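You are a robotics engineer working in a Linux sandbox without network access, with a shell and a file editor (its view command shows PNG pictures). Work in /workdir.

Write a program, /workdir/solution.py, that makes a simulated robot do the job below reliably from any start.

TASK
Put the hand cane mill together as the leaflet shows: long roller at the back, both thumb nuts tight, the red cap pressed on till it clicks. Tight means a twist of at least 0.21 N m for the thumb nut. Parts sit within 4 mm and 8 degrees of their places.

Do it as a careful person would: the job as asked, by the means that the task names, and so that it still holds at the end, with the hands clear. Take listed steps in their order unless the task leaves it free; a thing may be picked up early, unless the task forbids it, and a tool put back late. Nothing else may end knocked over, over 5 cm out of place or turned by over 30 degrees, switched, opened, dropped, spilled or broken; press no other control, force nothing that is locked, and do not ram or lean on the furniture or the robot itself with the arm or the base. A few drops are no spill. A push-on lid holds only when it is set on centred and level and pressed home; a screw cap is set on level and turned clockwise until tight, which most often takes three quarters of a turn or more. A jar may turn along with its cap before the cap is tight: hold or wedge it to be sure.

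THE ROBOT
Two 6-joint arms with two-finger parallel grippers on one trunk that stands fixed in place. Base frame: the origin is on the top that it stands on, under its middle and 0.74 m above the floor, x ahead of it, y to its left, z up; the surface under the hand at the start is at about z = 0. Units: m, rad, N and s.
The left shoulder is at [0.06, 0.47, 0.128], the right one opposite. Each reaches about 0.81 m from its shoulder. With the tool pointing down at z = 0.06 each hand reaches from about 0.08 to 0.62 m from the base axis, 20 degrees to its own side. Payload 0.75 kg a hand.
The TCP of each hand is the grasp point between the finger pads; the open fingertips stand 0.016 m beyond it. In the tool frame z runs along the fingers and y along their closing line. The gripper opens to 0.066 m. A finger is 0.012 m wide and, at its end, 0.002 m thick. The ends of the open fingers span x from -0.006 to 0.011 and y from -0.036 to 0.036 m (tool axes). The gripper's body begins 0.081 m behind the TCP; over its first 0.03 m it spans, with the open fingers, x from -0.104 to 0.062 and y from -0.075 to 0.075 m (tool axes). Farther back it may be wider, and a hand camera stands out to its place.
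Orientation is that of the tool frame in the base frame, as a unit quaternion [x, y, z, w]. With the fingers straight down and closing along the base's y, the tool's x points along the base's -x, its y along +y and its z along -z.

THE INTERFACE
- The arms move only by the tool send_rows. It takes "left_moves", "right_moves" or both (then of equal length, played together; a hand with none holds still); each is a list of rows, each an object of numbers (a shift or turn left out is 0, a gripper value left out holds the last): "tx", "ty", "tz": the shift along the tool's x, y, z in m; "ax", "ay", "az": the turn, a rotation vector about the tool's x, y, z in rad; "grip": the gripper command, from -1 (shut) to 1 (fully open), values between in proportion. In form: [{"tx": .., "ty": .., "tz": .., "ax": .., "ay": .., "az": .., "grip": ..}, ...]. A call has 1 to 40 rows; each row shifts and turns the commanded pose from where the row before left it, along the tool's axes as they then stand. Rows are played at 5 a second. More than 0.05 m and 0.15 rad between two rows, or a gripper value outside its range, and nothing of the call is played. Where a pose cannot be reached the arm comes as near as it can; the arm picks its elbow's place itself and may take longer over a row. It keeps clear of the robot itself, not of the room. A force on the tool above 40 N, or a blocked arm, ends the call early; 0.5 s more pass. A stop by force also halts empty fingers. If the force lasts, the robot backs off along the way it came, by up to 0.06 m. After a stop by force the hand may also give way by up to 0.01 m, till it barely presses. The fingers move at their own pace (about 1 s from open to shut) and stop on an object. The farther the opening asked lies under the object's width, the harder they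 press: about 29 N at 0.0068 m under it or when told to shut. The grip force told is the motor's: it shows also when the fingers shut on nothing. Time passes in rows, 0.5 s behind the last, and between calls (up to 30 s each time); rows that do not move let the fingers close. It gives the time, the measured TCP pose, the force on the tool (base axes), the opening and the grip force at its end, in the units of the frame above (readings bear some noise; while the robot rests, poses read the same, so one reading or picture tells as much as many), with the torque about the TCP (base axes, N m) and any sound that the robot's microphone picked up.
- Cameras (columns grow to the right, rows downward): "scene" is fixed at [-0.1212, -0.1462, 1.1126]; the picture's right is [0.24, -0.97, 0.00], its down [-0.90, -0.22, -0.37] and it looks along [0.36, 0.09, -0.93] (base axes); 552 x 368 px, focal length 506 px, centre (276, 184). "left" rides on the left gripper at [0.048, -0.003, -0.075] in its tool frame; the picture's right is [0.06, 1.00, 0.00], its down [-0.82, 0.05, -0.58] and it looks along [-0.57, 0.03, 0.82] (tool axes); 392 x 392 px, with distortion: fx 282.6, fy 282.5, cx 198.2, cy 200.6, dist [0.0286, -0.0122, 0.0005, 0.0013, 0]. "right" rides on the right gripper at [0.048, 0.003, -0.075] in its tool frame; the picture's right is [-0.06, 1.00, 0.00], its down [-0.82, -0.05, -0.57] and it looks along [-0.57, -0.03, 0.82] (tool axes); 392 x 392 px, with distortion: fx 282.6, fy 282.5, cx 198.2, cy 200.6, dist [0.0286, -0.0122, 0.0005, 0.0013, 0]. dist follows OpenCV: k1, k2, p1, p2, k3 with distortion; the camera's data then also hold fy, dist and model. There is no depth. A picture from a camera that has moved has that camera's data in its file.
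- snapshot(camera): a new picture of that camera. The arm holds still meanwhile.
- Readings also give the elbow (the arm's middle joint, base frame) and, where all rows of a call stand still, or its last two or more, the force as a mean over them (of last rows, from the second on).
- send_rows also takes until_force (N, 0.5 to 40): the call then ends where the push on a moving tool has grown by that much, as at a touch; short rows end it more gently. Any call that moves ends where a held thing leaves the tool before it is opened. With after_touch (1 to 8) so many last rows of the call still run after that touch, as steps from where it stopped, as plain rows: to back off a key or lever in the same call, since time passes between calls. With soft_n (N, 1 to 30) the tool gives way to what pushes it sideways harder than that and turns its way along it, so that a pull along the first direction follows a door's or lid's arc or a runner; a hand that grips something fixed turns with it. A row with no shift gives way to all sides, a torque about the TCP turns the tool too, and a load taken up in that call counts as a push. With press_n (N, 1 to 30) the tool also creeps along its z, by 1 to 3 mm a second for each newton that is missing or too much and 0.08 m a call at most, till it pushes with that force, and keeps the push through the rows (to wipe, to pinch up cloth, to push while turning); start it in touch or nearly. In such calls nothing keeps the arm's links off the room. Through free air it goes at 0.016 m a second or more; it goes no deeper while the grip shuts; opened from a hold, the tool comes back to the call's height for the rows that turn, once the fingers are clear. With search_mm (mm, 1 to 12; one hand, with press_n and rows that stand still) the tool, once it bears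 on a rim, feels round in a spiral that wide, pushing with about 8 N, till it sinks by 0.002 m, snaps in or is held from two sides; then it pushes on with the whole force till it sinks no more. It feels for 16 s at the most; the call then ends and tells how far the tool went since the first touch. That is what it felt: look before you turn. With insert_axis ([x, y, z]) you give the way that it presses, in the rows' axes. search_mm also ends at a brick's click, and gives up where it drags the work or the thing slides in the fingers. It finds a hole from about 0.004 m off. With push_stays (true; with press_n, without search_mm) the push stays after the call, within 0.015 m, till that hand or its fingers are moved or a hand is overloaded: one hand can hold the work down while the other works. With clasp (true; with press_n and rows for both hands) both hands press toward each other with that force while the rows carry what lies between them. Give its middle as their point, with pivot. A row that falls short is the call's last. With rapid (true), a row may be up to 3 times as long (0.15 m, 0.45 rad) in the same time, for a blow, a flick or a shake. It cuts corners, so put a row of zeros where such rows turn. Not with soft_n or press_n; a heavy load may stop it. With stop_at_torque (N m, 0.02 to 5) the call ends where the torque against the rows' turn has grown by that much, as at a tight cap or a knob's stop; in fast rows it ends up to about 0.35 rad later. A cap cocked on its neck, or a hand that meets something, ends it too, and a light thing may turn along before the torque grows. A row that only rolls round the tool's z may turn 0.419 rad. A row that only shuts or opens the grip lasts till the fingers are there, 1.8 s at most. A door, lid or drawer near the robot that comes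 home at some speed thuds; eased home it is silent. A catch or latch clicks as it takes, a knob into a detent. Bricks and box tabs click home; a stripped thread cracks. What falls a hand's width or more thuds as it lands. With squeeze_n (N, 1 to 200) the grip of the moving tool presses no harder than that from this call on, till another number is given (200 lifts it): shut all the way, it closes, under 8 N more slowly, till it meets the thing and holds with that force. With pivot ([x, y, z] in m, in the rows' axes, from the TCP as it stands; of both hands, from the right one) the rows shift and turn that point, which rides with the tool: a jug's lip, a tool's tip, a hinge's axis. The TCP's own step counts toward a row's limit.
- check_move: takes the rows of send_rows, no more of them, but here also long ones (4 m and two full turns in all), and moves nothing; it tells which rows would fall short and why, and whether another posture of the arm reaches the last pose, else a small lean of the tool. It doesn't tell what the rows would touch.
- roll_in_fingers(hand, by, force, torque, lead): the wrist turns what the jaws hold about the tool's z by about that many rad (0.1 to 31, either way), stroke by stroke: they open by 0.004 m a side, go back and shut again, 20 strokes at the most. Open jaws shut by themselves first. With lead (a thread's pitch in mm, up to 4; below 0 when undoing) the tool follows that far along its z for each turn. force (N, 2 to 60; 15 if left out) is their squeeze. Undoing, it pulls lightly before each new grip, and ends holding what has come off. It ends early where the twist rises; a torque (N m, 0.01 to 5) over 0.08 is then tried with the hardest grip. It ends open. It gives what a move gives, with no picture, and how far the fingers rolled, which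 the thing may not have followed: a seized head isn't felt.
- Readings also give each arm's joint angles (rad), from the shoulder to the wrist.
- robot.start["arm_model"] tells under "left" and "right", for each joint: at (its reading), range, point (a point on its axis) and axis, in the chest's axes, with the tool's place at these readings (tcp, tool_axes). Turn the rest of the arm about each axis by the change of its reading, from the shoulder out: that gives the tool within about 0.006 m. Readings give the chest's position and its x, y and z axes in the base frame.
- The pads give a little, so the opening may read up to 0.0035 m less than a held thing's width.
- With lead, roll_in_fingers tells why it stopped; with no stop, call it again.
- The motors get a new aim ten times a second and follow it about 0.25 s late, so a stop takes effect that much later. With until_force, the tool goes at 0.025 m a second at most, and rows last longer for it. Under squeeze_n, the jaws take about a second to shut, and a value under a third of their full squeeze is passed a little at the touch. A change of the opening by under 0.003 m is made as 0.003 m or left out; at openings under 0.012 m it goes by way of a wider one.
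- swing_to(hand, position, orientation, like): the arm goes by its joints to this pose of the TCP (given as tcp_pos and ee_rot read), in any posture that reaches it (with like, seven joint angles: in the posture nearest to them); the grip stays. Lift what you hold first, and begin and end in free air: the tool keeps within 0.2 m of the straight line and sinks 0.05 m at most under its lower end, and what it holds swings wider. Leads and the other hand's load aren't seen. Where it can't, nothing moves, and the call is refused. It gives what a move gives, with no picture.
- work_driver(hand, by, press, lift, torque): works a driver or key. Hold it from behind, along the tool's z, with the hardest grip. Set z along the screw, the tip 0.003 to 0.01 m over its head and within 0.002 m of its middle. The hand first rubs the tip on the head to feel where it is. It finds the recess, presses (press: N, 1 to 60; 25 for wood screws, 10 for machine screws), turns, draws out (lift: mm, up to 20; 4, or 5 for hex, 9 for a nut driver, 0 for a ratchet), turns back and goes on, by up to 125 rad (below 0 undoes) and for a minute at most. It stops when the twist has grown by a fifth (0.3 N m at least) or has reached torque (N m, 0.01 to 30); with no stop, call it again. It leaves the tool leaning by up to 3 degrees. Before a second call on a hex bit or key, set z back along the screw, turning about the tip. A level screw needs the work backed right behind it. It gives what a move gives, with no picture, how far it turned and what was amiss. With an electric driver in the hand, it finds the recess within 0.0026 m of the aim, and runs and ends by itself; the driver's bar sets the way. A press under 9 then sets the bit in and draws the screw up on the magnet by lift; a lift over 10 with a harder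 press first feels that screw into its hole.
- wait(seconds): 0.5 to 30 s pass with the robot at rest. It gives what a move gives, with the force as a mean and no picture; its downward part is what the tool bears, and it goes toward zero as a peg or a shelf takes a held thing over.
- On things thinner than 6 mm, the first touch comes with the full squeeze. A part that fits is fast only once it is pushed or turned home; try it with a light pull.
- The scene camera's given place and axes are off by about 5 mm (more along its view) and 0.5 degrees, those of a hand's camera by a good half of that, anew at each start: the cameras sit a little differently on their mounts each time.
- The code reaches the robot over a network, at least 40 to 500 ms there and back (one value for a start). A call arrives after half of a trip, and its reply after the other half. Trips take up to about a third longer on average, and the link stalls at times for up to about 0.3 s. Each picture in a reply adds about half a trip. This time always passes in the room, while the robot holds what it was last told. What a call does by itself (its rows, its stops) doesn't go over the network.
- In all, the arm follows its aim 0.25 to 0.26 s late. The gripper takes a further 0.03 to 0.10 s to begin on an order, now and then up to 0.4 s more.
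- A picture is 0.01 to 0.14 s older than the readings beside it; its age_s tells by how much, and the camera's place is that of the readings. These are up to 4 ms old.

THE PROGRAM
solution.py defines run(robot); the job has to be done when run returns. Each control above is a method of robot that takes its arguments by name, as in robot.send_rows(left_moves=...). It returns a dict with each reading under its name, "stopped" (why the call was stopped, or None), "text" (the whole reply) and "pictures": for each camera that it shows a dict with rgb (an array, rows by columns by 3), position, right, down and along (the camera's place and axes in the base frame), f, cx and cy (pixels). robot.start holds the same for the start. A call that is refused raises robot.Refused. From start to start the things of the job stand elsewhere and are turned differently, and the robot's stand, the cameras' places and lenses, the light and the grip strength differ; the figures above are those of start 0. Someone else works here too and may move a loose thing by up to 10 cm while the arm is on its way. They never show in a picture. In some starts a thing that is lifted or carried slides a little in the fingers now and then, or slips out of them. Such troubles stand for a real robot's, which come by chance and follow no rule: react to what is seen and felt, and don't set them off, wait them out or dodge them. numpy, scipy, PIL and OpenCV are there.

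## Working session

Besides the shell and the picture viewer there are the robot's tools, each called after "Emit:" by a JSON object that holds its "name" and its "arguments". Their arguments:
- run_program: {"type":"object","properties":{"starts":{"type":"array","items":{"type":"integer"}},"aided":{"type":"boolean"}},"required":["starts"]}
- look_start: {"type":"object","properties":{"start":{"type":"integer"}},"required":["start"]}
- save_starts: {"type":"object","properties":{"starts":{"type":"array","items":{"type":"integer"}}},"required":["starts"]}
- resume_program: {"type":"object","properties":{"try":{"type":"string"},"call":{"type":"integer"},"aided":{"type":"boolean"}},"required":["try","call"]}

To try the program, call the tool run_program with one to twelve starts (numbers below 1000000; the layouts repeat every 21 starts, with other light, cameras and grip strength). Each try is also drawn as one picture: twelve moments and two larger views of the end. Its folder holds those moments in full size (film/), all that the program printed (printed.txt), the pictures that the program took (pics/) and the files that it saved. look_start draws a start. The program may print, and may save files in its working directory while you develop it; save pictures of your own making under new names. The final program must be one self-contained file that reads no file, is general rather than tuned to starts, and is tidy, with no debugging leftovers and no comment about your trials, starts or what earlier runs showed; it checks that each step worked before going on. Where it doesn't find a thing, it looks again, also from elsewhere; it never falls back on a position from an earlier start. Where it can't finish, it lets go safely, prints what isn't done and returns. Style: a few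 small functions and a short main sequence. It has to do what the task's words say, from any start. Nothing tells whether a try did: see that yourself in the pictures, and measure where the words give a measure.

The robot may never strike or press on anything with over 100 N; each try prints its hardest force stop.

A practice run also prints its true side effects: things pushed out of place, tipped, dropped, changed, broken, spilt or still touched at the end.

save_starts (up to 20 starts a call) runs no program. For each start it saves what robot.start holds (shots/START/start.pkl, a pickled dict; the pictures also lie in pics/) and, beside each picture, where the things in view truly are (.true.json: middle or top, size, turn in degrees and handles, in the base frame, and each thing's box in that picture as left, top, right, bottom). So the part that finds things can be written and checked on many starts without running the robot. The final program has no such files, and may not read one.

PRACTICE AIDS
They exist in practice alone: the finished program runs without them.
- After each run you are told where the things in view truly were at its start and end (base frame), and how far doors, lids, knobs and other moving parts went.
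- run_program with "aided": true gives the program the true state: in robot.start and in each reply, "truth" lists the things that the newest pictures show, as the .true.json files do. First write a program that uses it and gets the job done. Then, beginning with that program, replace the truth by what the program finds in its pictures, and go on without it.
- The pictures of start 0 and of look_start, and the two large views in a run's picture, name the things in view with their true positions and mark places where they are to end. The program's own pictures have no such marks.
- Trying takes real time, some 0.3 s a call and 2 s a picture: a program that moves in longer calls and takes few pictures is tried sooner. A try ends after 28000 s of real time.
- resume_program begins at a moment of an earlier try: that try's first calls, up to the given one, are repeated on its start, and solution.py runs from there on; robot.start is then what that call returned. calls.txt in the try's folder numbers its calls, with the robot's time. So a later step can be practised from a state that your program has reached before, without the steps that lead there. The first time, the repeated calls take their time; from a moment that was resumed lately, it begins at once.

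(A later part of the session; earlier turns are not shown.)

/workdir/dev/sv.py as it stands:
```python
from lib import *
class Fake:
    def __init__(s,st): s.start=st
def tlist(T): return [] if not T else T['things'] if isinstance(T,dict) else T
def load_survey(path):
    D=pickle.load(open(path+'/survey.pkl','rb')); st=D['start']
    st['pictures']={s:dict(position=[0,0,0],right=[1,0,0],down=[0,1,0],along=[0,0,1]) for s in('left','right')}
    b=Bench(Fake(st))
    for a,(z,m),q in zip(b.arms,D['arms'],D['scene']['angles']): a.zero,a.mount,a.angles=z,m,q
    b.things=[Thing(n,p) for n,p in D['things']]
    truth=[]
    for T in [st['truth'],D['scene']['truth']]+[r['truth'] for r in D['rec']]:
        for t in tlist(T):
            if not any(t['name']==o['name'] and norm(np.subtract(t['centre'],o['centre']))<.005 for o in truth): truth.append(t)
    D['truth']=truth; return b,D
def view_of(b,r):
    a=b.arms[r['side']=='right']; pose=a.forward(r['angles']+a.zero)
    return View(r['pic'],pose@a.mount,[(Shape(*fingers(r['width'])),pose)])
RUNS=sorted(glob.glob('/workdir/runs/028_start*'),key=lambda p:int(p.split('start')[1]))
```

```bash
cd /workdir; cat src/h_explore.py src/i_plan.py
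```

```text
# ---------------------------------------------------------------- looking over the table

SURVEY = np.array([(220, 640, 0), (380, 620, 0), (300, 540, 0), (460, 460, 0), (400, 380, 0), (440, 280, 0), (300, 300, 0),
                   (360, 160, 0), (300, 0, 0), (140, 220, 0), (100, 140, 0)])
OFFSETS = (0, 0, 0), (70, 40, 0), (-60, -50, 0)
SQUARE_END = Shape(Solid(np.r_[square(9.9, 93), square(9.9, 104)]))
LONG_END = Shape(Solid(np.r_[square(9.9, 106), square(9.9, 128)]), rod((3.4, 128.5), (3.4, 137.7), (1.8, 140)))


@contextmanager
def keeping_high(bench):
    """Keeps the hands above anything that may stand on the table, and off its back till the leaflet has been found there."""
    for arm in bench.arms:
        bench.lift(arm, 165)
    zones = [Thing('unexplored table', frame())] + [Thing('unexplored back', frame())] * bench.missing('leaflet')
    bench.things += zones
    try:
        yield
    finally:
        bench.things = [thing for thing in bench.things if thing not in zones]


def overview(bench):
    for arm in bench.arms:
        bench.park(arm)
    picture = bench.robot.snapshot(camera='scene')['pictures']['scene']
    return View(picture, camera_pose(picture), [body for arm in bench.arms for body in arm.bodies(arm.joints)])


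def look_at(bench, arm, targets):
    return tour(bench, arm, [goal for target in targets for goal in itertools.islice(viewpoints(bench, arm, target, (330, 380)), 1)])


def survey(bench, arm, offset):
    return look_at(bench, arm, (SURVEY + offset) * [1, np.sign(arm.shoulder[1]), 1])


def look_round(bench, arm, target, distances, count):
    return tour(bench, arm, varied(arm, viewpoints(bench, arm, target, distances), count))


def tell_rollers(bench):
    """Looks closely at the rollers to tell which is the long one, and which way round those that lie are."""
    rollers, lengths = [thing for thing in bench.loose() if thing.name in ROLLERS], []
    for roller in rollers:
        ends = [roller.pose, end_for_end(roller.shape, roller.pose)][:1 + roller.lying]
        screens, scores = bench.standing(roller), np.zeros((len(ends), 2))
        for view in look_round(bench, bench.nearest(roller.middle), roller.middle + 20 * roller.pose[:3, 2], (190, 240, 290), 3):
            for row, end in zip(scores, ends):
                pose = refit(view, SHAPES['short roller'], end, 8, (3, 3, 1, .01, .01, .03), screens).pose
                row += [max(evidence([view], shape, turned, screens) for turned in turns(pose, 22.5, 90))
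                        for shape in (SQUARE_END, LONG_END)]
        best = (scores[:, 0] + scores[:, 1].clip(0)).argmax()
        log('ROLLER', roller.name, roller.middle, scores.ravel())
        roller.pose = ends[best]
        lengths.append(scores[best, 1])
    for k, roller in enumerate(rollers):
        roller.name = ROLLERS[int(k == np.argmax(lengths))]


def find_foot(bench, whole):
    """Finds the foot roughly: in the fixed camera's picture, or else in single pictures of the hands' cameras."""
    locate(bench, [whole], ['foot'])
    for offset in OFFSETS:
        if bench.missing('foot'):
            views = [view for arm in bench.arms for view in survey(bench, arm, offset)]
            found = [candidate for view in views for candidate in candidates([view], 'foot', 0, 0, FIXTURES) if candidate.score > 5]
            if found:
                bench.things.append(max(found, key=lambda candidate: candidate.score).thing)
                calibrate(bench, views, 55)


def look_ahead(bench, arm):
    """A picture of the table's far side."""
    target = np.r_[np.mean(FAR_SIDE, 0), 110]
    return tour(bench, arm, [viewpoint(arm, target, 490, bearing(arm, target), 1.1)])


def explore(bench):
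    """Calibrates the arms and their cameras, and finds everything on the table."""
    for arm in bench.arms:
        calibrate_camera(arm)
        arm.rezero()
    with keeping_high(bench):
        whole = overview(bench)
        find_foot(bench, whole)
        views = [view for arm in bench.arms for view in look_ahead(bench, arm)
                 + look_round(bench, arm, bench.foot.middle, (260, 310, 360, 420), 6) + survey(bench, arm, OFFSETS[0])]
        calibrate(bench, views, 40)
        locate(bench, [whole, *views], ['leaflet'], FAR_SIDE)
        bench.things += [Thing('wall', thing.pose @ frame((225, 0, 0))) for thing in bench.things if thing.name == 'leaflet']
        log('LEAFLET', [(thing.pose[:2, 3], yaw_of(thing.pose) / DEG) for thing in bench.things if thing.name == 'leaflet'])
        locate(bench, views, [name for name, kind in KINDS.items() if kind.tint != ANY])
        calibrate(bench, views, 14)
        locate(bench, views, KINDS)
        for offset in OFFSETS[1:]:
            if any(map(bench.missing, KINDS)):
                views += [view for arm in bench.arms for view in survey(bench, arm, offset)]
                locate(bench, views, KINDS)
    tell_rollers(bench)
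    bench.things += [Thing('plate rest', above(plate.pose, -plate.bottom)) for plate in bench.loose('plate')]
    bench.things += [Thing(name, frame((300, 0, 0)), lost=True) for name in HOLDS for _ in range(bench.missing(name))]


# ---------------------------------------------------------------- finding what has fallen or been moved

def attitudes(shape, pose):
    """Poses round the given one, and round that turned end for end, with the shape's core at the origin."""
    step = min(np.pi / 8, 9 / shape.radius)
    wobbles = [frame(turn=ring * step * np.array([np.cos(way), np.sin(way), 0])) for ring in range(5)
               for way in np.linspace(0, 2 * np.pi, round(2 * np.pi * np.sin(ring * step) / step) or 1, endpoint=False)]
    return [frame(-apply(end, shape.core)) @ end @ frame(shape.core) @ wobble @ frame(-shape.core)
            for end in (pose, end_for_end(shape, pose)) for wobble in wobbles]


def settle(views, shape, guess, screens):
    """The pose near a guess that fits close views best, however the shape lies."""
    spots, fits = apply(guess, shape.core) + np.mgrid[-12:13:3, -12:13:3, -15:10:4].reshape(3, -1).T, []
    for _, pose in sorted((best_spot(views, shape, attitude, spots, 2.5) for attitude in attitudes(shape, guess)),
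                          key=lambda entry: -entry[0])[:14]:
        pose = fit(views, shape, pose, (4, 4, 4, .2, .2, .2), frame(apply(pose, shape.core)), spans=(7, 5, 3, 3, 2), screens=screens).pose
        each = [fit([view], shape, pose, (1, 1, 1, .01, .01, .01), spans=(3, 2), screens=screens) for view in views]
        count = sum(found.count for found in each)
        fits.append(Fit(pose, sum(found.quality * found.count for found in each) / (count + 20), count))
    return max(fits, key=lambda found: found.quality)


def which_way_up(views, name, pose, screens):
    """The pose of a part that rests on one of its ends, turned over if the other face is the one that shows."""
    shape = SHAPES[name]

    def merit(end):
        return sum((view.support(*view.edges(FACES[name], end, screens, 2)[2:], 1) - 0.35).sum() for view in views)

    ends = [max(turns(end, 30, 90), key=merit) for end in (pose, end_for_end(shape, pose))]
    ends = [fit(views, shape, end, (1.5, 1.5, 1.5, .05, .05, .05), frame(apply(pose, shape.core)), spans=(3, 2, 2), screens=screens).pose
            for end in ends]
    log('FACES', name, [(round(tilt_of(end) / DEG), round(merit(end))) for end in ends])
    return max(ends, key=merit)


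def examine(bench, thing, screens):
    """Looks at a thing from close by and from several sides to settle its pose. False if it isn't there."""
    views = look_round(bench, bench.nearest(thing.middle), thing.middle, (190, 240, 290), 4)
    if len(views) < 2:
        return False
    found = settle(views, thing.shape, thing.pose, screens)
    log('EXAMINE', thing.name, thing.middle, round(found.quality, 2), found.count, apply(found.pose, thing.shape.core), round(tilt_of(found.pose) / DEG))
    thing.pose = end_for_end(thing.shape, found.pose) if thing.name in ROLLERS and tilt_of(found.pose) > 2.3 else found.pose
    if thing.name in FACES and not thing.lying:
        thing.pose = which_way_up(views, thing.name, thing.pose, screens)
    if KINDS[thing.name].turns is ROUND:
        thing.pose = thing.pose @ spin(np.arctan2(-thing.pose[2, 1], -thing.pose[2, 0]))
    return found.quality > 0.51


def searches(bench, spot):
    """More and more pictures, with the area that they cover: first round a spot, then of the whole table."""
    with keeping_high(bench):
        views = look_at(bench, bench.nearest(spot), [spot, *spot + circle(75, 0, sides=4)])
    yield views, (spot - 150, spot + 150)
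    for offset in OFFSETS:
        with keeping_high(bench):
            views += [view for arm in bench.arms for view in survey(bench, arm, offset)]
        yield views, TABLE


def likelihood(candidate):
    """A candidate's score; that of a gear on its teeth counts less, as any straight edge looks like one."""
    return candidate.score * (0.4 if candidate.thing.lying and candidate.thing.name.endswith('gear') else 1)


def look_again(bench, thing):
    """Finds a thing that isn't where it was, on the table or on the mill."""
    whole, tried = thing is bench.foot, []
    screens = [(other.shape, other.pose) for other in bench.things
               if other.name in KINDS and not (other.lost or whole and other.fitted)] + FIXTURES
    rests = list(itertools.product(FALLEN.get(thing.name, [0]), {0, KINDS[thing.name].height, *DECKS * (not whole)}))
    for views, area in searches(bench, thing.middle * [1, 1, 0]):
        found = [candidate for rest in rests for candidate in candidates(views, thing.name, *rest, screens, area)]
        enough = len(tried) + 3
        for score, guess in sorted(found, key=likelihood, reverse=True):
            if score > 2.7 and len(tried) < enough and all(norm(guess.middle - other) > 20 for other in tried):
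                log('CANDIDATE', round(score, 1), guess.middle, round(tilt_of(guess.pose) / DEG))
                tried.append(guess.middle)
                if whole:
                    bench.move_mill(guess.pose)
                thing.pose = guess.pose
                if whole or examine(bench, thing, screens):
                    thing.lost = thing.known = False
                    return
    raise Lost('the %s does not show anywhere' % thing.name)


# ---------------------------------------------------------------- choosing an arm and a grip

# seats: gives the poses at which a thing may end; rise: the height that it is lowered from.
Goal = namedtuple('Goal', 'seats rise coaxial', defaults=(45, False))
# grip: the tool's pose on the thing as it rests; grasp: the thing's pose in the tool once it is lifted.
Plan = namedtuple('Plan', 'cost arm thing grip grasp seat', defaults=(None,) * 5)
LEANS = np.radians([0, 12, 24, 36, 45, -12, -24, -36])
SIDE_LEANS = np.radians([24, 36, 41, 45, 50, 54, 70, 90, -24, -36, -41, -45, -50, -54, -70, -90])
DEEP = PAD - [0, 0, 3]


def tipped(thing, angle):
    """The pose of a thing that lies, when its top end has been raised till it leans by the angle."""
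    pose = spin(np.arctan2(thing.pose[1, 2], thing.pose[0, 2]), thing.pose[:3, 3]) @ frame(turn=(0, angle, 0))
    return above(pose, thing.bottom - apply(pose, thing.shape.points)[:, 2].min())


def hinged(thing, grasp, part):
    """The tool's pose on a roller that has swung part of the way up between the fingers, to end in the given grasp."""
    tool, point = tipped(thing, 0) @ inv(grasp), apply(inv(grasp), DEEP)
    return frame(apply(tipped(thing, (1 - part) * tilt_of(thing.pose)), point) - apply(tool, DEEP)) @ tool


def grasps(hold, leans, headings, point):
    """Poses of a thing in the tool, with a point between the fingers on its axis."""
    for lean, heading in itertools.product(leans, headings):
        height = hold.tips + (FINGER[0][4] - point[2]) * np.cos(lean) + 5 * np.sin(abs(lean))
        yield inv(frame((0, 0, height)) @ tool_axes(heading * DEG, lean) @ frame(-point))


def grips(thing, coaxial):
    """The ways to take a thing, each as the tool poses that it passes in doing so, and the grasp that results."""
    hold, flip = thing.hold, frame((0, 0, thing.shape.height), (0, np.pi, 0))
    if thing.swings:
        return [([hinged(thing, grasp, part) for part in (0, 1 / 3, 1)], grasp)
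                for grasp in grasps(hold, LEANS, hold.headings[:2], PAD)]
    leans, point = (LEANS[:1], PAD * [0, 1, 1]) if coaxial else (SIDE_LEANS, DEEP) if thing.lying else (LEANS, PAD)
    options = [grasp @ flip if thing.upturned else grasp for grasp in grasps(hold, leans, hold.headings, point)]
    poses = [thing.pose, thing.pose @ flip] if thing.name == 'spacer' else [thing.pose]
    return [([pose @ inv(grasp)], grasp) for pose in poses for grasp in options]


def effort(arm, poses, rise, width, obstacles, floor=0):
    """How awkward it is to work at the first of some tool poses, pass the others and rise; infinite if it can't be done."""
    work, poses = poses[0], [*poses, above(poses[-1], rise)]
    if work[2, 2] > -0.53 or apply(work, hand(width).points)[:, 2].min() < floor - 2:
        return np.inf
    if not all(arm.reaches(pose, 0.08) for pose in poses):
        return np.inf
    angles = [arm.solve(pose) for pose in poses]
    room = min(clearance(arm.bodies(joints, width)[:3], obstacles) for joints in angles)
    if room < 1.5:
        return np.inf
    failures = sum(norm((work - pose)[:2, 3]) < 25 and abs(work - pose)[:3, :3].max() < 0.3 for pose in arm.mishaps)
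    return ((np.pi - tilt_of(work)) / (15 * DEG) + 10 * abs(work[2, 1]) + 8 * max(0, 1.0 - min(joints[2] for joints in angles))
            + 0.4 * abs(angles[0][5]) + 30 / (room + 3) + 0.4 * max(0, 15 - arm.base_room(angles[0])) + 2.5 * failures)


def opening(thing, margin):
    return min(OPEN, thing.hold.width + margin)


def cheapest(plans):
    return min(plans, key=lambda plan: plan.cost, default=Plan(np.inf))


def takings(bench, thing, omit=None, coaxial=False):
    """The ways to take a thing, with how awkward each is."""
    obstacles, floor = bench.standing(thing, omit) + FIXTURES, min(thing.bottom, 2)
    return [Plan(effort(arm, tools, 50, opening(thing, 14), obstacles, floor), arm, thing, inv(thing.pose) @ tools[0], grasp)
            for tools, grasp in grips(thing, coaxial) for arm in bench.arms]


def plan_move(bench, thing, goal):
    """The least awkward way to take a thing to its goal."""
    best, known, obstacles, seats = Plan(np.inf, thing=thing), {}, bench.standing(thing) + FIXTURES, list(goal.seats(thing))
    for plan in sorted(takings(bench, thing, coaxial=goal.coaxial), key=lambda plan: plan.cost):
        for seat in seats if plan.cost < best.cost else ():
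            pose = seat @ inv(plan.grasp)
            key = plan.arm, *np.round(pose[:3] * [20, 20, 20, .3]).ravel()
            if key not in known:
                known[key] = effort(plan.arm, [pose], goal.rise, opening(thing, 8), obstacles)
            best = cheapest([best, plan._replace(cost=plan.cost + 1.5 * known[key], seat=seat)])
    return best


def upright(thing, place):
    """Poses at which a thing stands at a place, at any turn."""
    return turns(place @ spin(yaw_of(inv(place) @ (tipped(thing, 0) if thing.lying else thing.pose))), 15)


def roomy(bench, thing, seats):
    """Those of some seats on the table at which a thing keeps clear of all others."""
    obstacles = bench.standing(thing) + FIXTURES
    return [seat for seat in seats if clearance([(thing.shape, above(seat, 10))], obstacles) > 12]


def on_table(bench, spots):
    return Goal(lambda thing: roomy(bench, thing, [seat for spot in spots for seat in upright(thing, frame(spot))]))


def on_its_side(bench, spot, direction):
    attitudes = turns(spin(direction) @ frame(turn=(0, np.pi / 2, 0)), 15)
    return Goal(lambda thing: roomy(bench, thing, [resting(thing.shape, attitude, spot) for attitude in attitudes]))


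def free_spots(bench, thing):
    """Free places on the table, well apart, those that both arms reach best first."""
    spots, chosen = np.mgrid[60:480:20, -400:401:20, :1].reshape(3, -1).T, []
    room = (np.min([distances(bench.standing(thing) + FIXTURES, spots + [0, 0, z], 100) for z in (5, 20)], 0)
            - min(30, norm(thing.shape.points[:, :2], axis=1).max()))
    reach = np.max([norm(spots[:, :2] - arm.shoulder[:2], axis=1) for arm in bench.arms], 0)
    order = np.argsort(np.maximum(reach, 500) - 1.5 * np.minimum(room, 60))
    for spot in spots[order[room[order] > 20]]:
        if all(norm(spot - other) > 50 for other in chosen) and on_table(bench, [spot]).seats(thing):
            chosen.append(spot)
    return chosen


def stopover(bench, thing, stops, goal, limit):
    """That one of the stops, if any, by way of which a thing gets to its goal less awkwardly than the limit."""
    home, best = thing.pose, None
    for stop in stops:
        there = plan_move(bench, thing, stop)
        if there.cost < limit:
            thing.pose = there.seat
            cost = max(there.cost, plan_move(bench, thing, goal).cost)
            thing.pose = home
            if cost < limit:
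                best, limit = stop, cost
        if limit < 14:
            break
    return best
```

```bash
cd /workdir; cat src/j_hands.py
```

```text
# ---------------------------------------------------------------- looking closely

def square_end(top):
    corners = [(np.array([corner, corner * [1, 1, 0] + [0, 0, 88]]), ANY) for corner in square(10, top - 1)]
    return Shape(Solid(np.r_[square(9.9, 87), square(9.9, top - 1), square(8, top)]), marks=[(square(9, top), ANY), *corners])


# The turns to try, as step and end in degrees: first for a part's outline, then for its square alone.
UNSURE_TURNS = {'plate': (180, 360), 'gear': (10, 30), 'drive gear': (10, 30)}
SQUARES = {'gear': (faces(15, [(square(10.5, 15), DARK)]), 30), 'drive gear': (faces(24, [(square(10.5, 24), DARK)]), 30),
           'short roller': (square_end(104), 5), 'long roller': (square_end(128.5), 5)}
SLIDES = np.array([nudge((x, 0, z, 0, swing * DEG, 0)) for x in range(-5, 6) for z in np.arange(-4.5, 17, 1.5)
                   for swing in np.arange(-6, 6.1, 1.5)])


def outlook(bench, arm, goal, shape, pose, enough):
    """The tool's pose, level with a goal and as near to it as can be, from which enough points of a shape's outline show."""
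    back, obstacles = unit(goal[:3, 0] * [1, 1, 0]), bench.obstacles(arm)

    def merit(stop):
        if stop is not goal and not (arm.reaches(stop, 0.03) and clearance(arm.bodies(arm.solve(stop)), obstacles) > 8):
            return -np.inf
        view = arm.view(bench.robot.start['pictures'][arm.side], stop)
        load = [(arm.held.shape, stop @ arm.grasp)] if arm.held else []
        return min(enough, len(view.edges(shape, pose, load)[0])) - norm(stop - goal)

    shifts = [*np.outer((-70, -40, 40, 70, 100, 130), back), *np.outer((-70, -45, 45, 70), np.cross(back, (0, 0, 1)))]
    return max([goal] + [frame(shift) @ goal for shift in shifts], key=merit)


def sight(bench, arm, thing, span, sigma):
    """Corrects a loose thing's pose from a new picture; the first one also settles which way it is turned."""
    view, screens, unsure = arm.look(), bench.standing(thing), not (thing.known or thing.swings)
    guesses = turns(thing.pose, *UNSURE_TURNS[thing.name]) if unsure and thing.name in UNSURE_TURNS else [thing.pose]
    found = max((refit(view, thing.shape, guess, span, sigma, screens) for guess in guesses), key=lambda found: found.quality)
    log('SIGHT', thing.name, round(found.quality, 2), found.count, found.pose[:3, 3] - thing.pose[:3, 3])
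    if found.quality < (0.3 if thing.name in ROLLERS else 0.36):
        thing.give_up()
    thing.pose, thing.known = found.pose, True
    if unsure and thing.name in SQUARES:
        shape, step = SQUARES[thing.name]
        log('SQUARE', np.array([evidence([view], shape, pose, screens) for pose in turns(thing.pose, step, 90)]).round(1))
        thing.pose = max(turns(thing.pose, step, 90), key=lambda pose: evidence([view], shape, pose, screens))


def check_load(bench, arm, view):
    """Corrects where the thing sits in the fingers, in which it may slide and swing. False if that doesn't show."""
    thing, pad, screens = arm.held, arm.pose @ frame(PAD), bench.standing()
    if not arm.holding:
        raise Trouble('the %s left the fingers' % thing.name)

    def refine(guess, swing=0):
        start = pad @ frame(turn=(0, swing * DEG, 0)) @ inv(pad) @ guess
        return fit([view], thing.shape, guess, (1.2, .3, 1.2, .01, .1 if arm.bumped else .03, .03), pad, start, (4, 3, 2, 2), screens)

    def merit(other):
        change = gap(pad, other.pose @ inv(found.pose) @ pad)
        return other.quality - 0.003 * norm(change[:3]) - 0.005 * min(30, norm(change[3:]) / DEG)

    found = refine(arm.pose @ arm.first_grasp)
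    if arm.bumped:
        other = max((refine(arm.pose @ arm.first_grasp, swing) for swing in (-7, 7)), key=merit)
        found = other if other.quality > found.quality + 0.03 else found
    for good, swings in ((0.6, range(-26, 27, 13)), (0.45, range(-91, 92, 13))):
        if found.quality < good:
            hinges = [pad @ frame(turn=(0, swing * DEG, 0)) for swing in swings]
            other = max((refine(guess) for hinge in hinges for guess in search(
                view, thing.shape, hinge @ inv(pad) @ arm.load, hinge @ SLIDES @ inv(hinge), 3, screens)), key=merit)
            log('  alt', round(found.quality, 2), round(other.quality, 2), gap(pad, other.pose @ inv(found.pose) @ pad) / UNITS)
            if merit(other) > found.quality + 0.06:
                found, arm.first_grasp = other, inv(arm.pose) @ other.pose
    log('LOAD', thing.name, round(found.quality, 2), gap(pad, found.pose @ inv(arm.load) @ pad) / UNITS, round(arm.width, 1))
    arm.grasp = inv(arm.pose) @ found.pose
    return found.quality > 0.38


def check_mill(bench, arm, view, span):
    """Corrects where the mill stands, if enough of it shows."""
    screens = [(thing.shape, arm.load if thing is arm.held else thing.pose) for thing in bench.things
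               if not thing.fitted and thing is not bench.foot]
    found = refit(view, bench.mill(), bench.foot.pose, span, (2, 2, 1.5, .008, .008, .008), screens)
    log('MILL', round(found.quality, 2), found.count, gap(bench.foot.pose, found.pose) / UNITS)
    if found.count > 80:
        if found.quality < 0.3:
            bench.foot.give_up()
        bench.move_mill(found.pose)


def astray(arm, seat):
    """How far the load is from a seat, along the base's axes."""
    return (arm.load - seat)[:3, 3]


def watch(bench, arm, place, span=10):
    """Looks at the load and at the mill, and tells how far the load is from its place."""
    view = arm.look()
    check_mill(bench, arm, view, span)
    shown, end = check_load(bench, arm, view), bench.foot.pose @ place @ inv(arm.grasp)
    log('SEEN', gap(bench.foot.pose @ place, arm.load) / UNITS)
    if not (shown and arm.reaches(end) and clearance(arm.bodies(arm.solve(end))[:3], bench.standing() + FIXTURES) > -2):
        raise Trouble('the %s has shifted too far in the fingers' % arm.held.name)
    return astray(arm, bench.foot.pose @ place)


# ---------------------------------------------------------------- taking

def approach(bench, plan, goal):
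    """Brings an open hand over the thing, and plans anew if that turns out to stand otherwise than was thought."""
    for _ in range(4):
        arm, thing = plan.arm, plan.thing
        log('PLAN', thing.name, arm.side, round(plan.cost, 1), 'lean', round(180 - tilt_of(plan.grasp) / DEG), thing.middle)
        before, over = thing.pose, above(thing.pose @ plan.grip, 50)
        bench.park(bench.other(arm))
        arm.grip(opening(thing, 34))
        stop = outlook(bench, arm, over, thing.shape, thing.pose, 140) if thing.swings else over
        log('OUTLOOK', (stop - over)[:2, 3])
        bench.travel(arm, stop)
        sight(bench, arm, thing, 25, (6, 6, 1.5, .012, .012, .1))
        if norm(thing.pose[:3, 3] - before[:3, 3]) < 10 and norm(gap(before, thing.pose)[3:]) < 5 * DEG:
            if stop is not over:
                bench.travel(arm, above(thing.pose @ plan.grip, 50))
            return plan
        plan = plan_move(bench, thing, goal)
        if not plan.arm:
            break
    raise Trouble('no way to take the %s to its place' % thing.name)


def close_on(bench, plan):
    """Lowers the fingers round the thing, checking where it is on the way, and shuts them."""
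    arm, thing = plan.arm, plan.thing
    arm.grip(opening(thing, 14))
    clear = min(40, thing.top - apply(thing.pose @ plan.grip, PAD)[2] + 11)
    for height, pace, sigma in ((clear, 10, 2), (0, 4, 1)):
        arm.move(above(thing.pose @ plan.grip, height), pace)
        sight(bench, arm, thing, 8, (sigma, sigma, 1.2, .007, .007, .04))
    for tries_left in (2, 1, 0):
        miss = gap(frame(PAD), inv(arm.pose) @ thing.pose @ plan.grip @ frame(PAD))
        if norm(miss[:3]) < 1.3 or not tries_left:
            break
        arm.move(thing.pose @ plan.grip, 2)
    log('miss', miss / UNITS)
    if norm(miss[:3]) > 4.5:
        raise Trouble('the fingers do not get round the %s' % thing.name)
    miss *= [1, 0, 1, 0, 1, not thing.hold.flats]
    arm.held, arm.grasp = thing, frame(PAD) @ nudge(miss) @ frame(-PAD) @ plan.grasp
    arm.first_grasp, arm.bumped = arm.grasp, False
    arm.grip(0)


def lift_clear(bench, arm):
    """Raises the hand straight up till its load is well free of everything, or as far as it can go."""
    free = next((rise for rise in range(0, 150, 10)
                 if clearance([(arm.held.shape, above(arm.load, rise))], bench.standing()) > 0), 0)
    goal = next(filter(arm.reaches, (above(arm.pose, rise) for rise in range(free + 35, 0, -5))), None)
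    if goal is not None:
        arm.move(goal, 6, free=False)


def check_square(arm):
    """Lets a roller go if the fingers' width tells that it stands turned otherwise, or lies the other way round."""
    thing, excess = arm.held, arm.width - arm.held.hold.width
    log('FLATS', arm.width)
    if not -2 < excess < (3.7 if thing.lying else 1):
        pose = end_for_end(thing.shape, thing.pose) if thing.lying else thing.pose @ spin(45 * DEG)
        let_go(arm)
        thing.pose, thing.known = pose, True
        raise Trouble('the fingers are not on the flats of the roller')


def take(bench, plan, goal):
    """Picks a thing up; a roller that lies swings upright between the fingers. Returns the plan that was followed."""
    plan = approach(bench, plan, goal)
    arm, thing = plan.arm, plan.thing
    close_on(bench, plan)
    if thing.name in ROLLERS:
        check_square(arm)
    if thing.swings:
        arc = [hinged(thing, plan.grasp, part) for part in np.linspace(0, 1, 10)]
        arm.grip(0, newtons=6)
        arm.follow([angles for a, b in zip(arc, arc[1:]) for angles in arm.line(b, a)], 5, free=False)
        arm.grip(0)
    lift_clear(bench, arm)
    check_load(bench, arm, arm.look())
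    if thing.name in ROLLERS and arm.width > thing.hold.width + 1:
        raise Trouble('the fingers hold the roller by its corners')
    return plan


# ---------------------------------------------------------------- placing

STIRS = 1.2, 1.8, 2.4, 3
PECKS = np.r_[np.zeros((2, 2)), circle(1.5, 0, sides=4)[[0, 2, 1, 3], :2]]


def steered(arm, shift, turn):
    """The tool's pose once the wrist alone, whose joints stick least, has shifted the load sideways and turned it."""
    wrist = apply(arm.pose, -LINKS[5])
    x, y, z = arm.load[:3, 3] - wrist
    return frame(wrist, ((turn * x - shift[1]) / z, (shift[0] + turn * y) / z, turn)) @ frame(-wrist) @ arm.pose


def hover(arm, pose):
    """Brings the load to a pose from a little over it, so that the joints are set for going on down."""
    goal = pose @ inv(arm.grasp)
    arm.follow(arm.line(above(goal, 2.5)) + arm.line(goal, above(goal, 2.5)), 3, not arm.bumped)


def sink(arm, seat, step, steer):
    """Lowers the load by a step, steering it over the seat if asked to. Tells by how much it fell short."""
    miss = astray(arm, seat)[:2]
    goal = steered(arm, -0.7 * miss * (norm(miss) > 0.6), 0.7 * yaw_of(seat @ inv(arm.load))) if steer else arm.pose
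    arm.creep([above(goal, -step)], 3)
    return (arm.pose - goal)[2, 3] + step


def stir(arm, radius):
    """Moves the load round a small circle, twisting it to and fro."""
    ring, twist = circle(radius, 0, sides=8)[:, :2], min(0.03, 0.6 / arm.held.shape.radius) * 2 / radius
    arm.creep([steered(arm, (x, y), twist * x * y) for x, y in (*ring, ring[0], (0, 0))], 1.3)
    arm.bumped = True


def lower(arm, seat, ledges, depth, end=-6, mouth=np.inf):
    """Lowers the load to a height over its seat; False if it comes to stand before that.

    Down to the mouth it is steered. Near ledges and under depth it goes in short steps; over depth it is stirred where it catches.
    """
    lag, ease, stirs, caught = 0, np.inf, 0, np.inf
    while (height := astray(arm, seat)[2]) > end:
        log('  at', astray(arm, seat), 'F', arm.force, 'strain', round(arm.force[2] - ease + lag, 1), round(lag, 1), true_of(arm))
        if arm.force[2] - ease + lag < (5.5 if height > depth else 9):
            step = np.clip(height - max([depth] + [ledge + 2.5 for ledge in ledges if ledge < height + 3.5]), 1.1, 8)
            lag = max(0, lag + sink(arm, seat, step, height > mouth - 1.5))
            if ease == np.inf or step > 3 and lag < 2:
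                lag, ease = 0, arm.force[2]
            continue
        stirs, caught = stirs * (height > caught - 3), height
        if height < depth or stirs == len(STIRS):
            return False
        stir(arm, STIRS[stirs])
        log('  stirred', STIRS[stirs])
        lag, stirs = 0, stirs + 1
    return True


def insert(bench, arm, place, ledges, depth=4):
    """Works the load down to within depth of its place on the foot, or till it clicks; the last ledge is the mouth."""
    at, clicks = np.array([0, 0, ledges[0]]), arm.clicks
    for aside in PECKS:
        aimed, guided = frame((*aside, 0)) @ place, at[2] + 9 < ledges[-1]
        hover(arm, frame(at * [guided, guided, 1] + [0, 0, 7]) @ bench.foot.pose @ aimed)
        if lower(arm, bench.foot.pose @ aimed, ledges, depth, ledges[-1] + 4, ledges[-1]):
            watch(bench, arm, place)
            lower(arm, bench.foot.pose @ aimed, ledges, depth, mouth=ledges[-1])
        at = watch(bench, arm, place)
        log('PECK', arm.held.name, aside, 'IN' if at[2] < depth else 'stuck', at, true_of(arm))
        if at[2] < depth or arm.clicks > clicks:
            return
    raise Trouble('the %s does not go in' % arm.held.name)


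def let_go(arm):
    """Opens the fingers and draws them up past the thing, which it returns."""
    thing, pose = arm.held, arm.load
    arm.grip(opening(thing, 8))
    thing.pose, thing.known, arm.held = pose, False, None
    arm.move(above(arm.pose, min(45, thing.top - arm.lowest + 15)), 5, free=False)
    return thing


def set_down(bench, arm, seat):
    """Puts the load on the table."""
    bench.travel(arm, above(seat, 16) @ inv(arm.grasp))
    check_load(bench, arm, arm.look())
    arm.move(above(seat, 9) @ inv(arm.grasp), 3)
    lower(arm, seat, [], 12, mouth=3)
    thing = let_go(arm)
    sight(bench, arm, thing, 15, (3, 3, 2, .02, .02, .05))


def put_aside(bench, arm):
    """Sets the load down on the free spot that is easiest to get to: upright if it can, else as it hangs."""
    lift_clear(bench, arm)
    check_load(bench, arm, arm.look())
    thing, obstacles, spots = arm.held, bench.standing() + FIXTURES, free_spots(bench, arm.held)[:20]
    for attitude in (np.eye(4), arm.load):
        seats = [resting(thing.shape, spin(turn * DEG) @ attitude, spot) for spot in spots for turn in range(0, 360, 30)]
        plan = cheapest(Plan(effort(arm, [above(seat, 7) @ inv(arm.grasp)], 40, opening(thing, 8), obstacles), seat=seat)
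                        for seat in roomy(bench, thing, seats))
        if plan.cost < np.inf:
            bench.park(bench.other(arm))
            return set_down(bench, arm, plan.seat)
    raise Trouble('no room to put the %s down' % thing.name)


def shift(bench, thing, goal):
    """Moves a loose thing to a goal on the table."""
    log('SHIFT', thing.name, thing.middle)
    plan = plan_move(bench, thing, goal)
    if not plan.arm:
        raise Trouble('no way to move the %s' % thing.name)
    plan = take(bench, plan, goal)
    set_down(bench, plan.arm, plan.seat)


def make_room(bench, thing):
    """Moves the neighbour that is most in the way of taking a thing, if there is one; True if so."""
    neighbours = [other for other in bench.loose() if other is not thing and norm(other.middle - thing.middle) < 150]
    costs = [cheapest(takings(bench, thing, other)).cost for other in neighbours]
    if not neighbours or min(costs) + 6 >= cheapest(takings(bench, thing)).cost:
        return False
    neighbour = neighbours[np.argmin(costs)]
    shift(bench, neighbour, on_table(bench, [spot for spot in free_spots(bench, neighbour) if norm(spot - thing.middle) > 130][:6]))
    return True


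def hand_over(bench, thing, goal, limit):
    """Stands a thing where it is easier to take on, or first lays it down where it can be stood up; True if it can."""
    spots = free_spots(bench, thing)
    stop = stopover(bench, thing, [on_table(bench, [spot]) for spot in spots[:12]], goal, limit - 3)
    if not stop and limit == np.inf and (thing.upturned or thing.lying and not thing.swings):
        stops = [on_its_side(bench, spot, turn * DEG) for spot in spots[:5] for turn in range(0, 360, 45)]
        stop = stopover(bench, thing, stops, on_table(bench, spots[:3]), limit)
    if stop:
        shift(bench, thing, stop)
    return bool(stop)


def fetch(bench, things, goal):
    """Takes the handiest of some things, after moving it or a neighbour if that is needed. Returns the plan."""
    for _ in range(5):
        plan = cheapest(plan_move(bench, thing, goal) for thing in things)
        if plan.cost < 20 or not (make_room(bench, plan.thing) or hand_over(bench, plan.thing, goal, plan.cost)):
            if plan.arm:
                return take(bench, plan, goal)
            break
    plan.thing.lost = True
    raise Trouble('no way to take the %s to its place' % plan.thing.name)
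```

```bash
cd /workdir; cat src/k_job.py; cat dev/ends_t3.py
```

```text
# ---------------------------------------------------------------- putting parts on

THREAD_PITCH = 1.25
FREE_RUN = 31
TIGHT = 0.36
JOURNALS = 10.6
ROCKS = [(0, 0), (-3, 1), (-3, -1), (3, 1), (3, -1), (0, 1.5), (0, -1.5)]


def leave(bench, arm, place, proud=0):
    """Lets the load go, and checks that it sits in its place, or at most so much over it."""
    thing = let_go(arm)
    view = arm.look()
    check_mill(bench, arm, view, 10)
    seat = above(bench.foot.pose @ place, proud / 2)
    found = refit(view, thing.shape, seat, 8, (1.5, 1.5, 2 + proud / 2, .02, .02, .06), bench.standing(thing))
    thing.pose, miss = found.pose, gap(seat, found.pose)
    log('RESULT', thing.name, round(found.quality, 2), miss / UNITS, tr(thing.name))
    if found.quality < 0.25 or norm(miss[:3]) > 3.5 + proud / 2 or norm(miss[3:5]) > (5 + proud) * DEG:
        raise Trouble('the %s does not sit in its place' % thing.name)
    return thing


def slip_on(bench, arm, place, ledges):
    insert(bench, arm, place, ledges)
    return leave(bench, arm, place)


def rock_on(bench, arm, place, ledges):
    """Lowers the plate over the studs; where it catches on the three journals, tilts it to meet them one by one."""
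    insert(bench, arm, place, ledges, depth=JOURNALS + 5)
    for rock in ROCKS * 3:
        seat = bench.foot.pose @ place
        low, high = np.sort(apply(inv(seat) @ arm.load, [(x, 0, 0) for x, _ in STUDS])[:, 2])
        if high < 4:
            return leave(bench, arm, place)
        log('ROCK', rock, round(low, 1), round(high, 1), tr('short roller'), tr('long roller'))
        seat, height = (seat @ frame(turn=np.radians([*rock, 0])), JOURNALS + 4) if low > 4 else (seat, min(high, JOURNALS + 4))
        hover(arm, frame((*astray(arm, seat)[:2], height)) @ seat)
        lower(arm, seat, [JOURNALS, 6], 1.8)
        watch(bench, arm, place)
    raise Trouble('the plate does not go down')


def wrist_range(bench, arm):
    """The wrist's angles between which the hand can roll where it is."""
    obstacles = bench.obstacles(arm)

    def free(angle):
        angles = np.r_[arm.joints[:5], angle]
        return clearance(arm.bodies(angles, opening(arm.held, 11))[:1], obstacles) > 2 and arm.base_room(angles) > 0

    return [[arm.angles[5], *itertools.takewhile(free, np.linspace(arm.angles[5], end, 30))][-1] for end in (-2.75, 2.75)]


def grip_anew(arm, axis, angle, squeeze=8):
    """Lets the nut go, brings the tool back onto its axis and the wrist to an angle, and holds the nut again."""
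    arm.grip(opening(arm.held, 11))
    arm.send([axis @ spin(yaw_of(inv(axis) @ arm.aim))])
    arm.roll(angle - arm.angles[5], 0.41)
    arm.grip(opening(arm.held, -squeeze))
    if arm.width < opening(arm.held, -3.6):
        raise Trouble('the nut left the fingers')


def tighten(arm):
    """Turns on in small steps till the twist is well over what is asked for; False if it stays low."""
    arm.grip(0)
    twists, width = [], arm.width
    while len(twists) < 14 and max(twists, default=0) < TIGHT and arm.width > width - 2:
        arm.roll(0.05, 0.1)
        twists.append(arm.twist)
    log('TIGHTEN', np.array(twists), width, arm.width)
    return np.mean(sorted(twists)[-2:]) > TIGHT - 0.07


def screw_on(bench, arm, place, ledges):
    """Sets a nut on its stud, runs it down in strokes of the wrist, slowly toward the end, and tightens it."""
    insert(bench, arm, place, ledges, depth=11.5)
    (first, last), turned = wrist_range(bench, arm), 0
    log('RANGE', first, last)
    arm.rezero()
    axis = arm.aim @ frame((0, 0, 3))
    arm.send([axis])
    while turned < 2 * FREE_RUN and last - first > 1:
        before, (most, step) = arm.angles[5], (FREE_RUN - turned, 0.41) if turned < FREE_RUN - 1 else (3.8, 0.1)
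        free = arm.roll(min(last - before, most), step, stop_at_torque=0.15)
        stroke = arm.angles[5] - before
        turned, axis = turned + stroke, axis @ frame((0, 0, stroke * THREAD_PITCH / (2 * np.pi)))
        log('  stroke', round(turned, 1), free, arm.twist, arm.force, (arm.pose - bench.foot.pose @ place)[:3, 3], arm.width, tr('nut'))
        grip_anew(arm, axis, first, 4 if turned < FREE_RUN - 1 else 8)
        if free and turned < FREE_RUN + 12:
            continue
        if tighten(arm):
            break
        grip_anew(arm, axis, first)
    else:
        let_go(arm)
        raise Lost('a nut does not get tight')
    if turned < FREE_RUN / 2:
        print('A nut is tight before it is down on the plate.')
    return let_go(arm)


def plan_press(bench, thing, top):
    """The handiest arm and tool pose for putting the ends of the shut fingers on a point of a thing."""
    obstacles = bench.standing(thing) + FIXTURES
    poses = [frame(top) @ tool_axes(heading * DEG, lean) @ frame((-3.2 - 4 * np.sign(lean), 0, -FINGER[0][4]))
             for heading in range(0, 360, 15) for lean in LEANS]
    return min(itertools.product(bench.arms, poses), key=lambda pair: effort(pair[0], [pair[1]], 22, 0, obstacles))


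def press_on(bench, arm, place, ledges):
    """Sets the cap on its pin, and presses on it with shut fingers till it clicks."""
    clicks = sum(arm.clicks for arm in bench.arms)
    insert(bench, arm, place, ledges, depth=6.5)
    cap = leave(bench, arm, place, proud=5)
    arm, pose = plan_press(bench, cap, apply(bench.foot.pose @ place, (0, 0, cap.shape.height + 2)))
    touch = inv(bench.foot.pose) @ pose
    bench.park(bench.other(arm))
    arm.grip(0)
    bench.travel(arm, above(pose, 20))
    for newtons in (18, 24, 28, 30):
        check_mill(bench, arm, arm.look(), 20)
        arm.move(above(bench.foot.pose @ touch, 9), 4)
        arm.move(bench.foot.pose @ touch, 2, free=False)
        arm.press(newtons)
        arm.move(above(arm.pose, 22), 4, free=False)
        log('  cap', tr('cap'))
        if sum(arm.clicks for arm in bench.arms) > clicks:
            return cap
    raise Trouble('the cap does not click')


# ---------------------------------------------------------------- the job

# Where a kind of part goes on the foot, the heights over that at which it may catch, its turns, and how it is put on.
Step = namedtuple('Step', 'name spots height ledges turns put', defaults=(None, slip_on))
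STEPS = [Step('cup', [CUP_SEAT], 16, [14]),
         Step('bush', BEARINGS, 16.5, [13.5]),
         Step('short roller', BEARINGS[1:], 21, [57.4, 18], range(15, 360, 30)),
         Step('long roller', BEARINGS[:1], 21, [57.4, 18], range(0, 360, 90)),
         Step('spacer', STUDS, 30, [91]),
         Step('plate', [(0, PLATE_Y)], 99, [62, 50.5, 26, 22], [0], rock_on),
         Step('nut', STUDS, 107, [14], put=screw_on),
         Step('drive gear', BEARINGS[:1], 109.7, [51.3, 39.8], range(0, 360, 90)),
         Step('gear', BEARINGS[1:], 109.7, [15.3], range(15, 360, 30)),
         Step('crank', BEARINGS[:1], 133.7, [27.3, 15.8], [0]),
         Step('cap', BEARINGS[:1], 150, [12.5], put=press_on)]


def fitted_at(bench, names, place):
    """The part with one of the names that has been put on the foot over or under a place, if any."""
    return next((thing for thing in bench.things if thing.fitted and thing.name in names
                 and norm((inv(bench.foot.pose) @ thing.pose - place)[:2, 3]) < 10), None)


def empty_places(bench, step):
    places = [frame((*spot, step.height)) for spot in step.spots]
    return [place for place in places if not fitted_at(bench, [step.name], place)]


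def seats_for(bench, step, thing):
    """The poses that a thing may take on the mill; a gear's square hole has to match its roller's square."""
    for place in empty_places(bench, step):
        base = bench.foot.pose @ place
        for seat in [base @ spin(turn * DEG) for turn in step.turns] if step.turns else upright(thing, base):
            if step.name != 'gear' or abs(wrap(yaw_of(inv(fitted_at(bench, ROLLERS, place).pose) @ seat), np.pi / 2)) < 15 * DEG:
                yield seat


def carry_over(bench, arm, place, rise):
    """Brings the load over its place, by way of a pose from which the mill shows if it doesn't from there."""
    goal = above(bench.foot.pose @ place, rise) @ inv(arm.grasp)
    stop = outlook(bench, arm, goal, bench.mill(), bench.foot.pose, 250)
    if stop is not goal:
        log('OUTLOOK', (stop - goal)[:2, 3])
        bench.travel(arm, stop)
        watch(bench, arm, place, 20)
    bench.travel(arm, above(bench.foot.pose @ place, rise) @ inv(arm.grasp))
    watch(bench, arm, place, 20)


def fit_part(bench, step):
    """Puts one part of a step on the mill; one that is on the foot but not in its place comes first."""
    things = bench.loose(step.name)
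    amiss = [thing for thing in things if bench.foot.shape.distance(apply(inv(bench.foot.pose), [thing.middle]) * [1, 1, 0])[0] < 5]
    plan = fetch(bench, amiss or things, Goal(partial(seats_for, bench, step), step.ledges[0] + 15, step.put is screw_on))
    arm, place = plan.arm, inv(bench.foot.pose) @ plan.seat
    carry_over(bench, arm, place, step.ledges[0] + 12)
    thing = step.put(bench, arm, place, step.ledges)
    thing.pose, thing.fitted = bench.foot.pose @ place, True


def recover(bench):
    """Finds what has been lost, and empties the hands."""
    for arm in bench.arms:
        if arm.held:
            arm.grip(0)
        if arm.held and not arm.holding:
            arm.held.pose, arm.held.lost = frame(arm.load[:3, 3] * [1, 1, 0]), True
            arm.held = None
            bench.lift(arm, 165)
            arm.grip(OPEN)
    for thing in [thing for thing in bench.things if thing.lost]:
        look_again(bench, thing)
    for arm in bench.arms:
        if arm.held:
            put_aside(bench, arm)


def carry_out(bench, step):
    """Puts all parts of a step on the mill; after trouble it starts afresh, and rather in another posture."""
    for arm in bench.arms:
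        arm.mishaps.clear()
    for _ in range(len(step.spots) + 10):
        try:
            recover(bench)
            log('=====', step.name, checkpoint(bench))
            fit_part(bench, step)
        except (Trouble, bench.robot.Refused) as trouble:
            print('Trouble with the %s: %s.' % (step.name, trouble))
            log('TROUBLE', trouble)
            for arm in bench.arms:
                arm.mishaps.append(arm.pose)
        if not empty_places(bench, step):
            return
    raise Lost('the %s is not in its place' % step.name)


def release(arm):
    """Lowers the load till it stands on whatever is under it, and lets it go."""
    seat = resting(arm.held.shape, arm.load, apply(arm.load, arm.held.shape.core) * [1, 1, 0])
    with suppress(Trouble):
        lower(arm, seat, [], np.inf)
    let_go(arm)


def withdraw(bench):
    """Sets down what a hand still holds, and takes both hands clear."""
    for arm in bench.arms:
        for action in (partial(put_aside, bench), release):
            with suppress(Trouble, bench.robot.Refused):
                if arm.held:
                    action(arm)
    for arm in bench.arms:
        with suppress(Trouble, bench.robot.Refused):
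            bench.park(arm)


def run(robot):
    bench, steps = Bench(robot), list(STEPS)
    try:
        explore(bench)
        while steps:
            carry_out(bench, steps[0])
            steps.pop(0)
        print('The mill is put together.')
    except (Lost, Trouble, robot.Refused) as trouble:
        print('Stopped: %s. Not done: %s.' % (trouble, ', '.join(step.name for step in steps)))
    withdraw(bench)
from ends_data import *
def rich(top,mode):
    flank = [(18, 2.7), (20.5, 2.6), (23, 2.1), (25.9, 0.8)]
    tooth = np.array([(r, -w, 11.8) for r, w in flank] + [(r, w, 11.8) for r, w in flank[::-1]])
    places=[spin(k*30*DEG) for k in range(12)]
    teeth = np.vstack([apply(p, tooth) for p in places])
    solid=Solid(np.r_[tooth,tooth*[1,1,0]],UNSEEN)
    tips=[(apply(p,np.array([(25.95,0,0),(25.95,0,11.8)])),ANY) for p in places]
    return Shape(rod((18, 0), (18, 11.8), cue=UNSEEN), rod((13, 11.8), (13, top)), *[solid.moved(p) for p in places],
                 marks=[(teeth, ANY),(teeth * [1, 1, 0], ANY), (square(10.5, top), DARK)]+tips*mode, under=[(square(10.5, 0), DARK)])
if __name__=='__main__':
    ims=[]
    for run,k in (('048_start17',1),):
        r=list(records(f'/workdir/runs/{run}/examine.pkl'))[k]; V=unpack(r); scr=[(SHAPES[n],P) for n,P in r['screens']]+FIXTURES
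        print('guess',apply(r['guess'],SHAPES['gear'].core),r['guess'][:3,2])
        for sh in (SHAPES['gear'],rich(15,0),rich(15,1)):
            t=time.time(); f=lib._settle(V,sh,r['guess'],scr); print(round(f.quality,2),f.count,apply(f.pose,sh.core),f.pose[:3,2],round(time.time()-t,1))
            for v in V:
                u,w=v.pixels(apply(f.pose,sh.core)[None])[0]; im=overlay(v,[(sh,f.pose)],3)[::-1,::-1].copy(); ims.append(cv2.getRectSubPix(im,(380,380),(float(u*3),float(w*3))))
    mont(ims,'/tmp/a.png',4,1.0,flip=False)
    # recorded close views
    for p in sorted(glob.glob('/workdir/runs/048_*/views.pkl')):
        for r in records(p):
            if r['kind']=='sight' and r['things'][r['thing']]['name']=='gear':
                T=r['things'][r['thing']]['pose']; tl=round(tilt_of(T)/DEG)
                if not 60<tl<130 and r['call']%4: continue
                v=View(*r['view'],[(Shape(*fingers(r['width'])),r['pose'])]); o=[]
                for sh in (SHAPES['gear'],rich(15,0),rich(15,1)):
                    f=refit(v,sh,r['before'][0],r['span'],r['sigma'],[]); o.append(f'{f.quality:.2f}/{norm(apply(f.pose,sh.core)-apply(T,sh.core)):.1f}')
                print(p.split('/')[-2],r['call'],tl,*o)
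```

```bash
cd /workdir; export OMP_NUM_THREADS=1 OPENBLAS_NUM_THREADS=1; python3 dev/build.py; python3 -m py_compile solution.py && echo ok; grep -n "log(" solution.py | head; wc solution.py; cp solution.py /tmp/built_049.py; rm -rf /tmp/src_049; cp -r src /tmp/src_049; python3 -m pyflakes solution.py 2>&1 | head; cd dev; (time python3 dry.py 0) 2>&1 | tail -25; cat build.py; cat exp_upturn.py
```

```text
2037 lines
ok
449:            soft = np.log(self.softened(0.8) + 0.06)
470:        soft = np.log(self.softened(1.3) + 0.03)
  2036  12723 100125 solution.py
python3.13: No module named pyflakes
start0 cu:r14/36 bu:r11/0 bu:r12/12 bu:l16/24 sh:l8/24 [SHIFT gear] ge:r6/0 sh:r9/24 lo:l11/36 sp:r6/0 sp:l6/12 pl:r8/0 nu:r7/0 R5.5 [SHIFT nut] nu:r10/12 nu:r10/0 R5.5 dr:r5/0 ge:r8/0 ge:r9/0 cr:r6/0 ca:l16/36 P0/0.5s 19

real	0m19.230s
user	0m19.125s
sys	0m0.096s
import glob,re,ast
s='\n'.join(open(f).read().rstrip('\n')+'\n' for f in sorted(glob.glob('/workdir/src/[a-z]_*.py')))
s=re.sub(r'(?m)^ *log\(.*\n','',s)
s=re.sub(r'\n{4,}','\n\n\n',s)
ast.parse(s)
assert not re.search(r'\b(UNITS|tr|checkpoint|log)\b',s.replace('np.log','')),'leftover'
open('/workdir/solution.py','w').write(s); print(len(s.split('\n')),'lines')
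import lib
from lib import *
Thing.upturned=property(lambda s:(tilt_of(s.pose)>=2.3 or getattr(s,'down',False) and s.lying) and s.name in UPTURNED_HOLDS)
def true_tilt(t):
    L=[x for x in tlist(DBG.get('truth')) if NAMES.get(x['name'],x['name'])==t.name]
    if not L: return None
    x=min(L,key=lambda x:norm(np.array(x['centre'])*1000-t.middle)); return x['tilt'],np.round(np.array(x['centre'])*1000-t.middle).tolist()
def upside(b,spots):
    return Goal(lambda t: roomy(b,t,[resting(t.shape,a,s) for s in spots for a in turns(frame(turn=(0,np.pi,0)),15)]))
def attempt(b,what,f,done,n=4):
    for k in range(n):
        try:
            lib.recover(b)
            if done(): return True
            f()
        except (Trouble,b.robot.Refused) as e:
            print('  trouble',what,e); log('TROUBLE',e); [a.mishaps.append(a.pose) for a in b.arms]
    lib.recover(b); return done()
def turn_down(b,t):
    t.down=True; spots=free_spots(b,t)
    if not t.lying:
        stop=stopover(b,t,[on_its_side(b,s,a*DEG) for s in spots[:5] for a in range(0,360,45)],upside(b,spots[:3]),np.inf)
        if not stop: raise Trouble('no stop')
        lib.shift(b,t,stop); print('  on its side',true_tilt(t))
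    lib.shift(b,t,upside(b,free_spots(b,t)[:6]))
def stand(b,t):
    plan=lib.fetch(b,[t],on_table(b,free_spots(b,t)[:6])); lib.set_down(b,plan.arm,plan.seat)
def refind(b,t,tag):
    was=t.pose; t.lost=True; lib.recover(b); print(t.name,tag,'found at tilt',round(tilt_of(t.pose)/DEG),'true',true_tilt(t))
    if abs(tilt_of(t.pose)-tilt_of(was))>1: t.pose=was
def body(robot):
    b=Bench(robot); lib.explore(b); k=int(abs(b.foot.pose[0,3])*1000)
    for name in ['gear','cup',['nut','drive gear','cap','bush'][k%4]]:
        t=min(b.loose(name),key=lambda t:abs(t.middle[1])); log('=====',name)
        try:
            refind(b,t,'upright')
            ok=attempt(b,'down',lambda:turn_down(b,t),lambda:tilt_of(t.pose)>2.3); t.down=False
            print(name,'turned down',ok,true_tilt(t))
            refind(b,t,'upturned'); log('===== back',name)
            ok=attempt(b,'back',lambda:stand(b,t),lambda:tilt_of(t.pose)<1)
            print(name,'turned back',ok,true_tilt(t))
        except (Trouble,Lost) as e: print('gave up',name,e)
    withdraw(b)
def run(robot):
    try: body(Spy(robot))
    except Exception:
        import traceback; log('CRASH',traceback.format_exc()); print(traceback.format_exc())
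```

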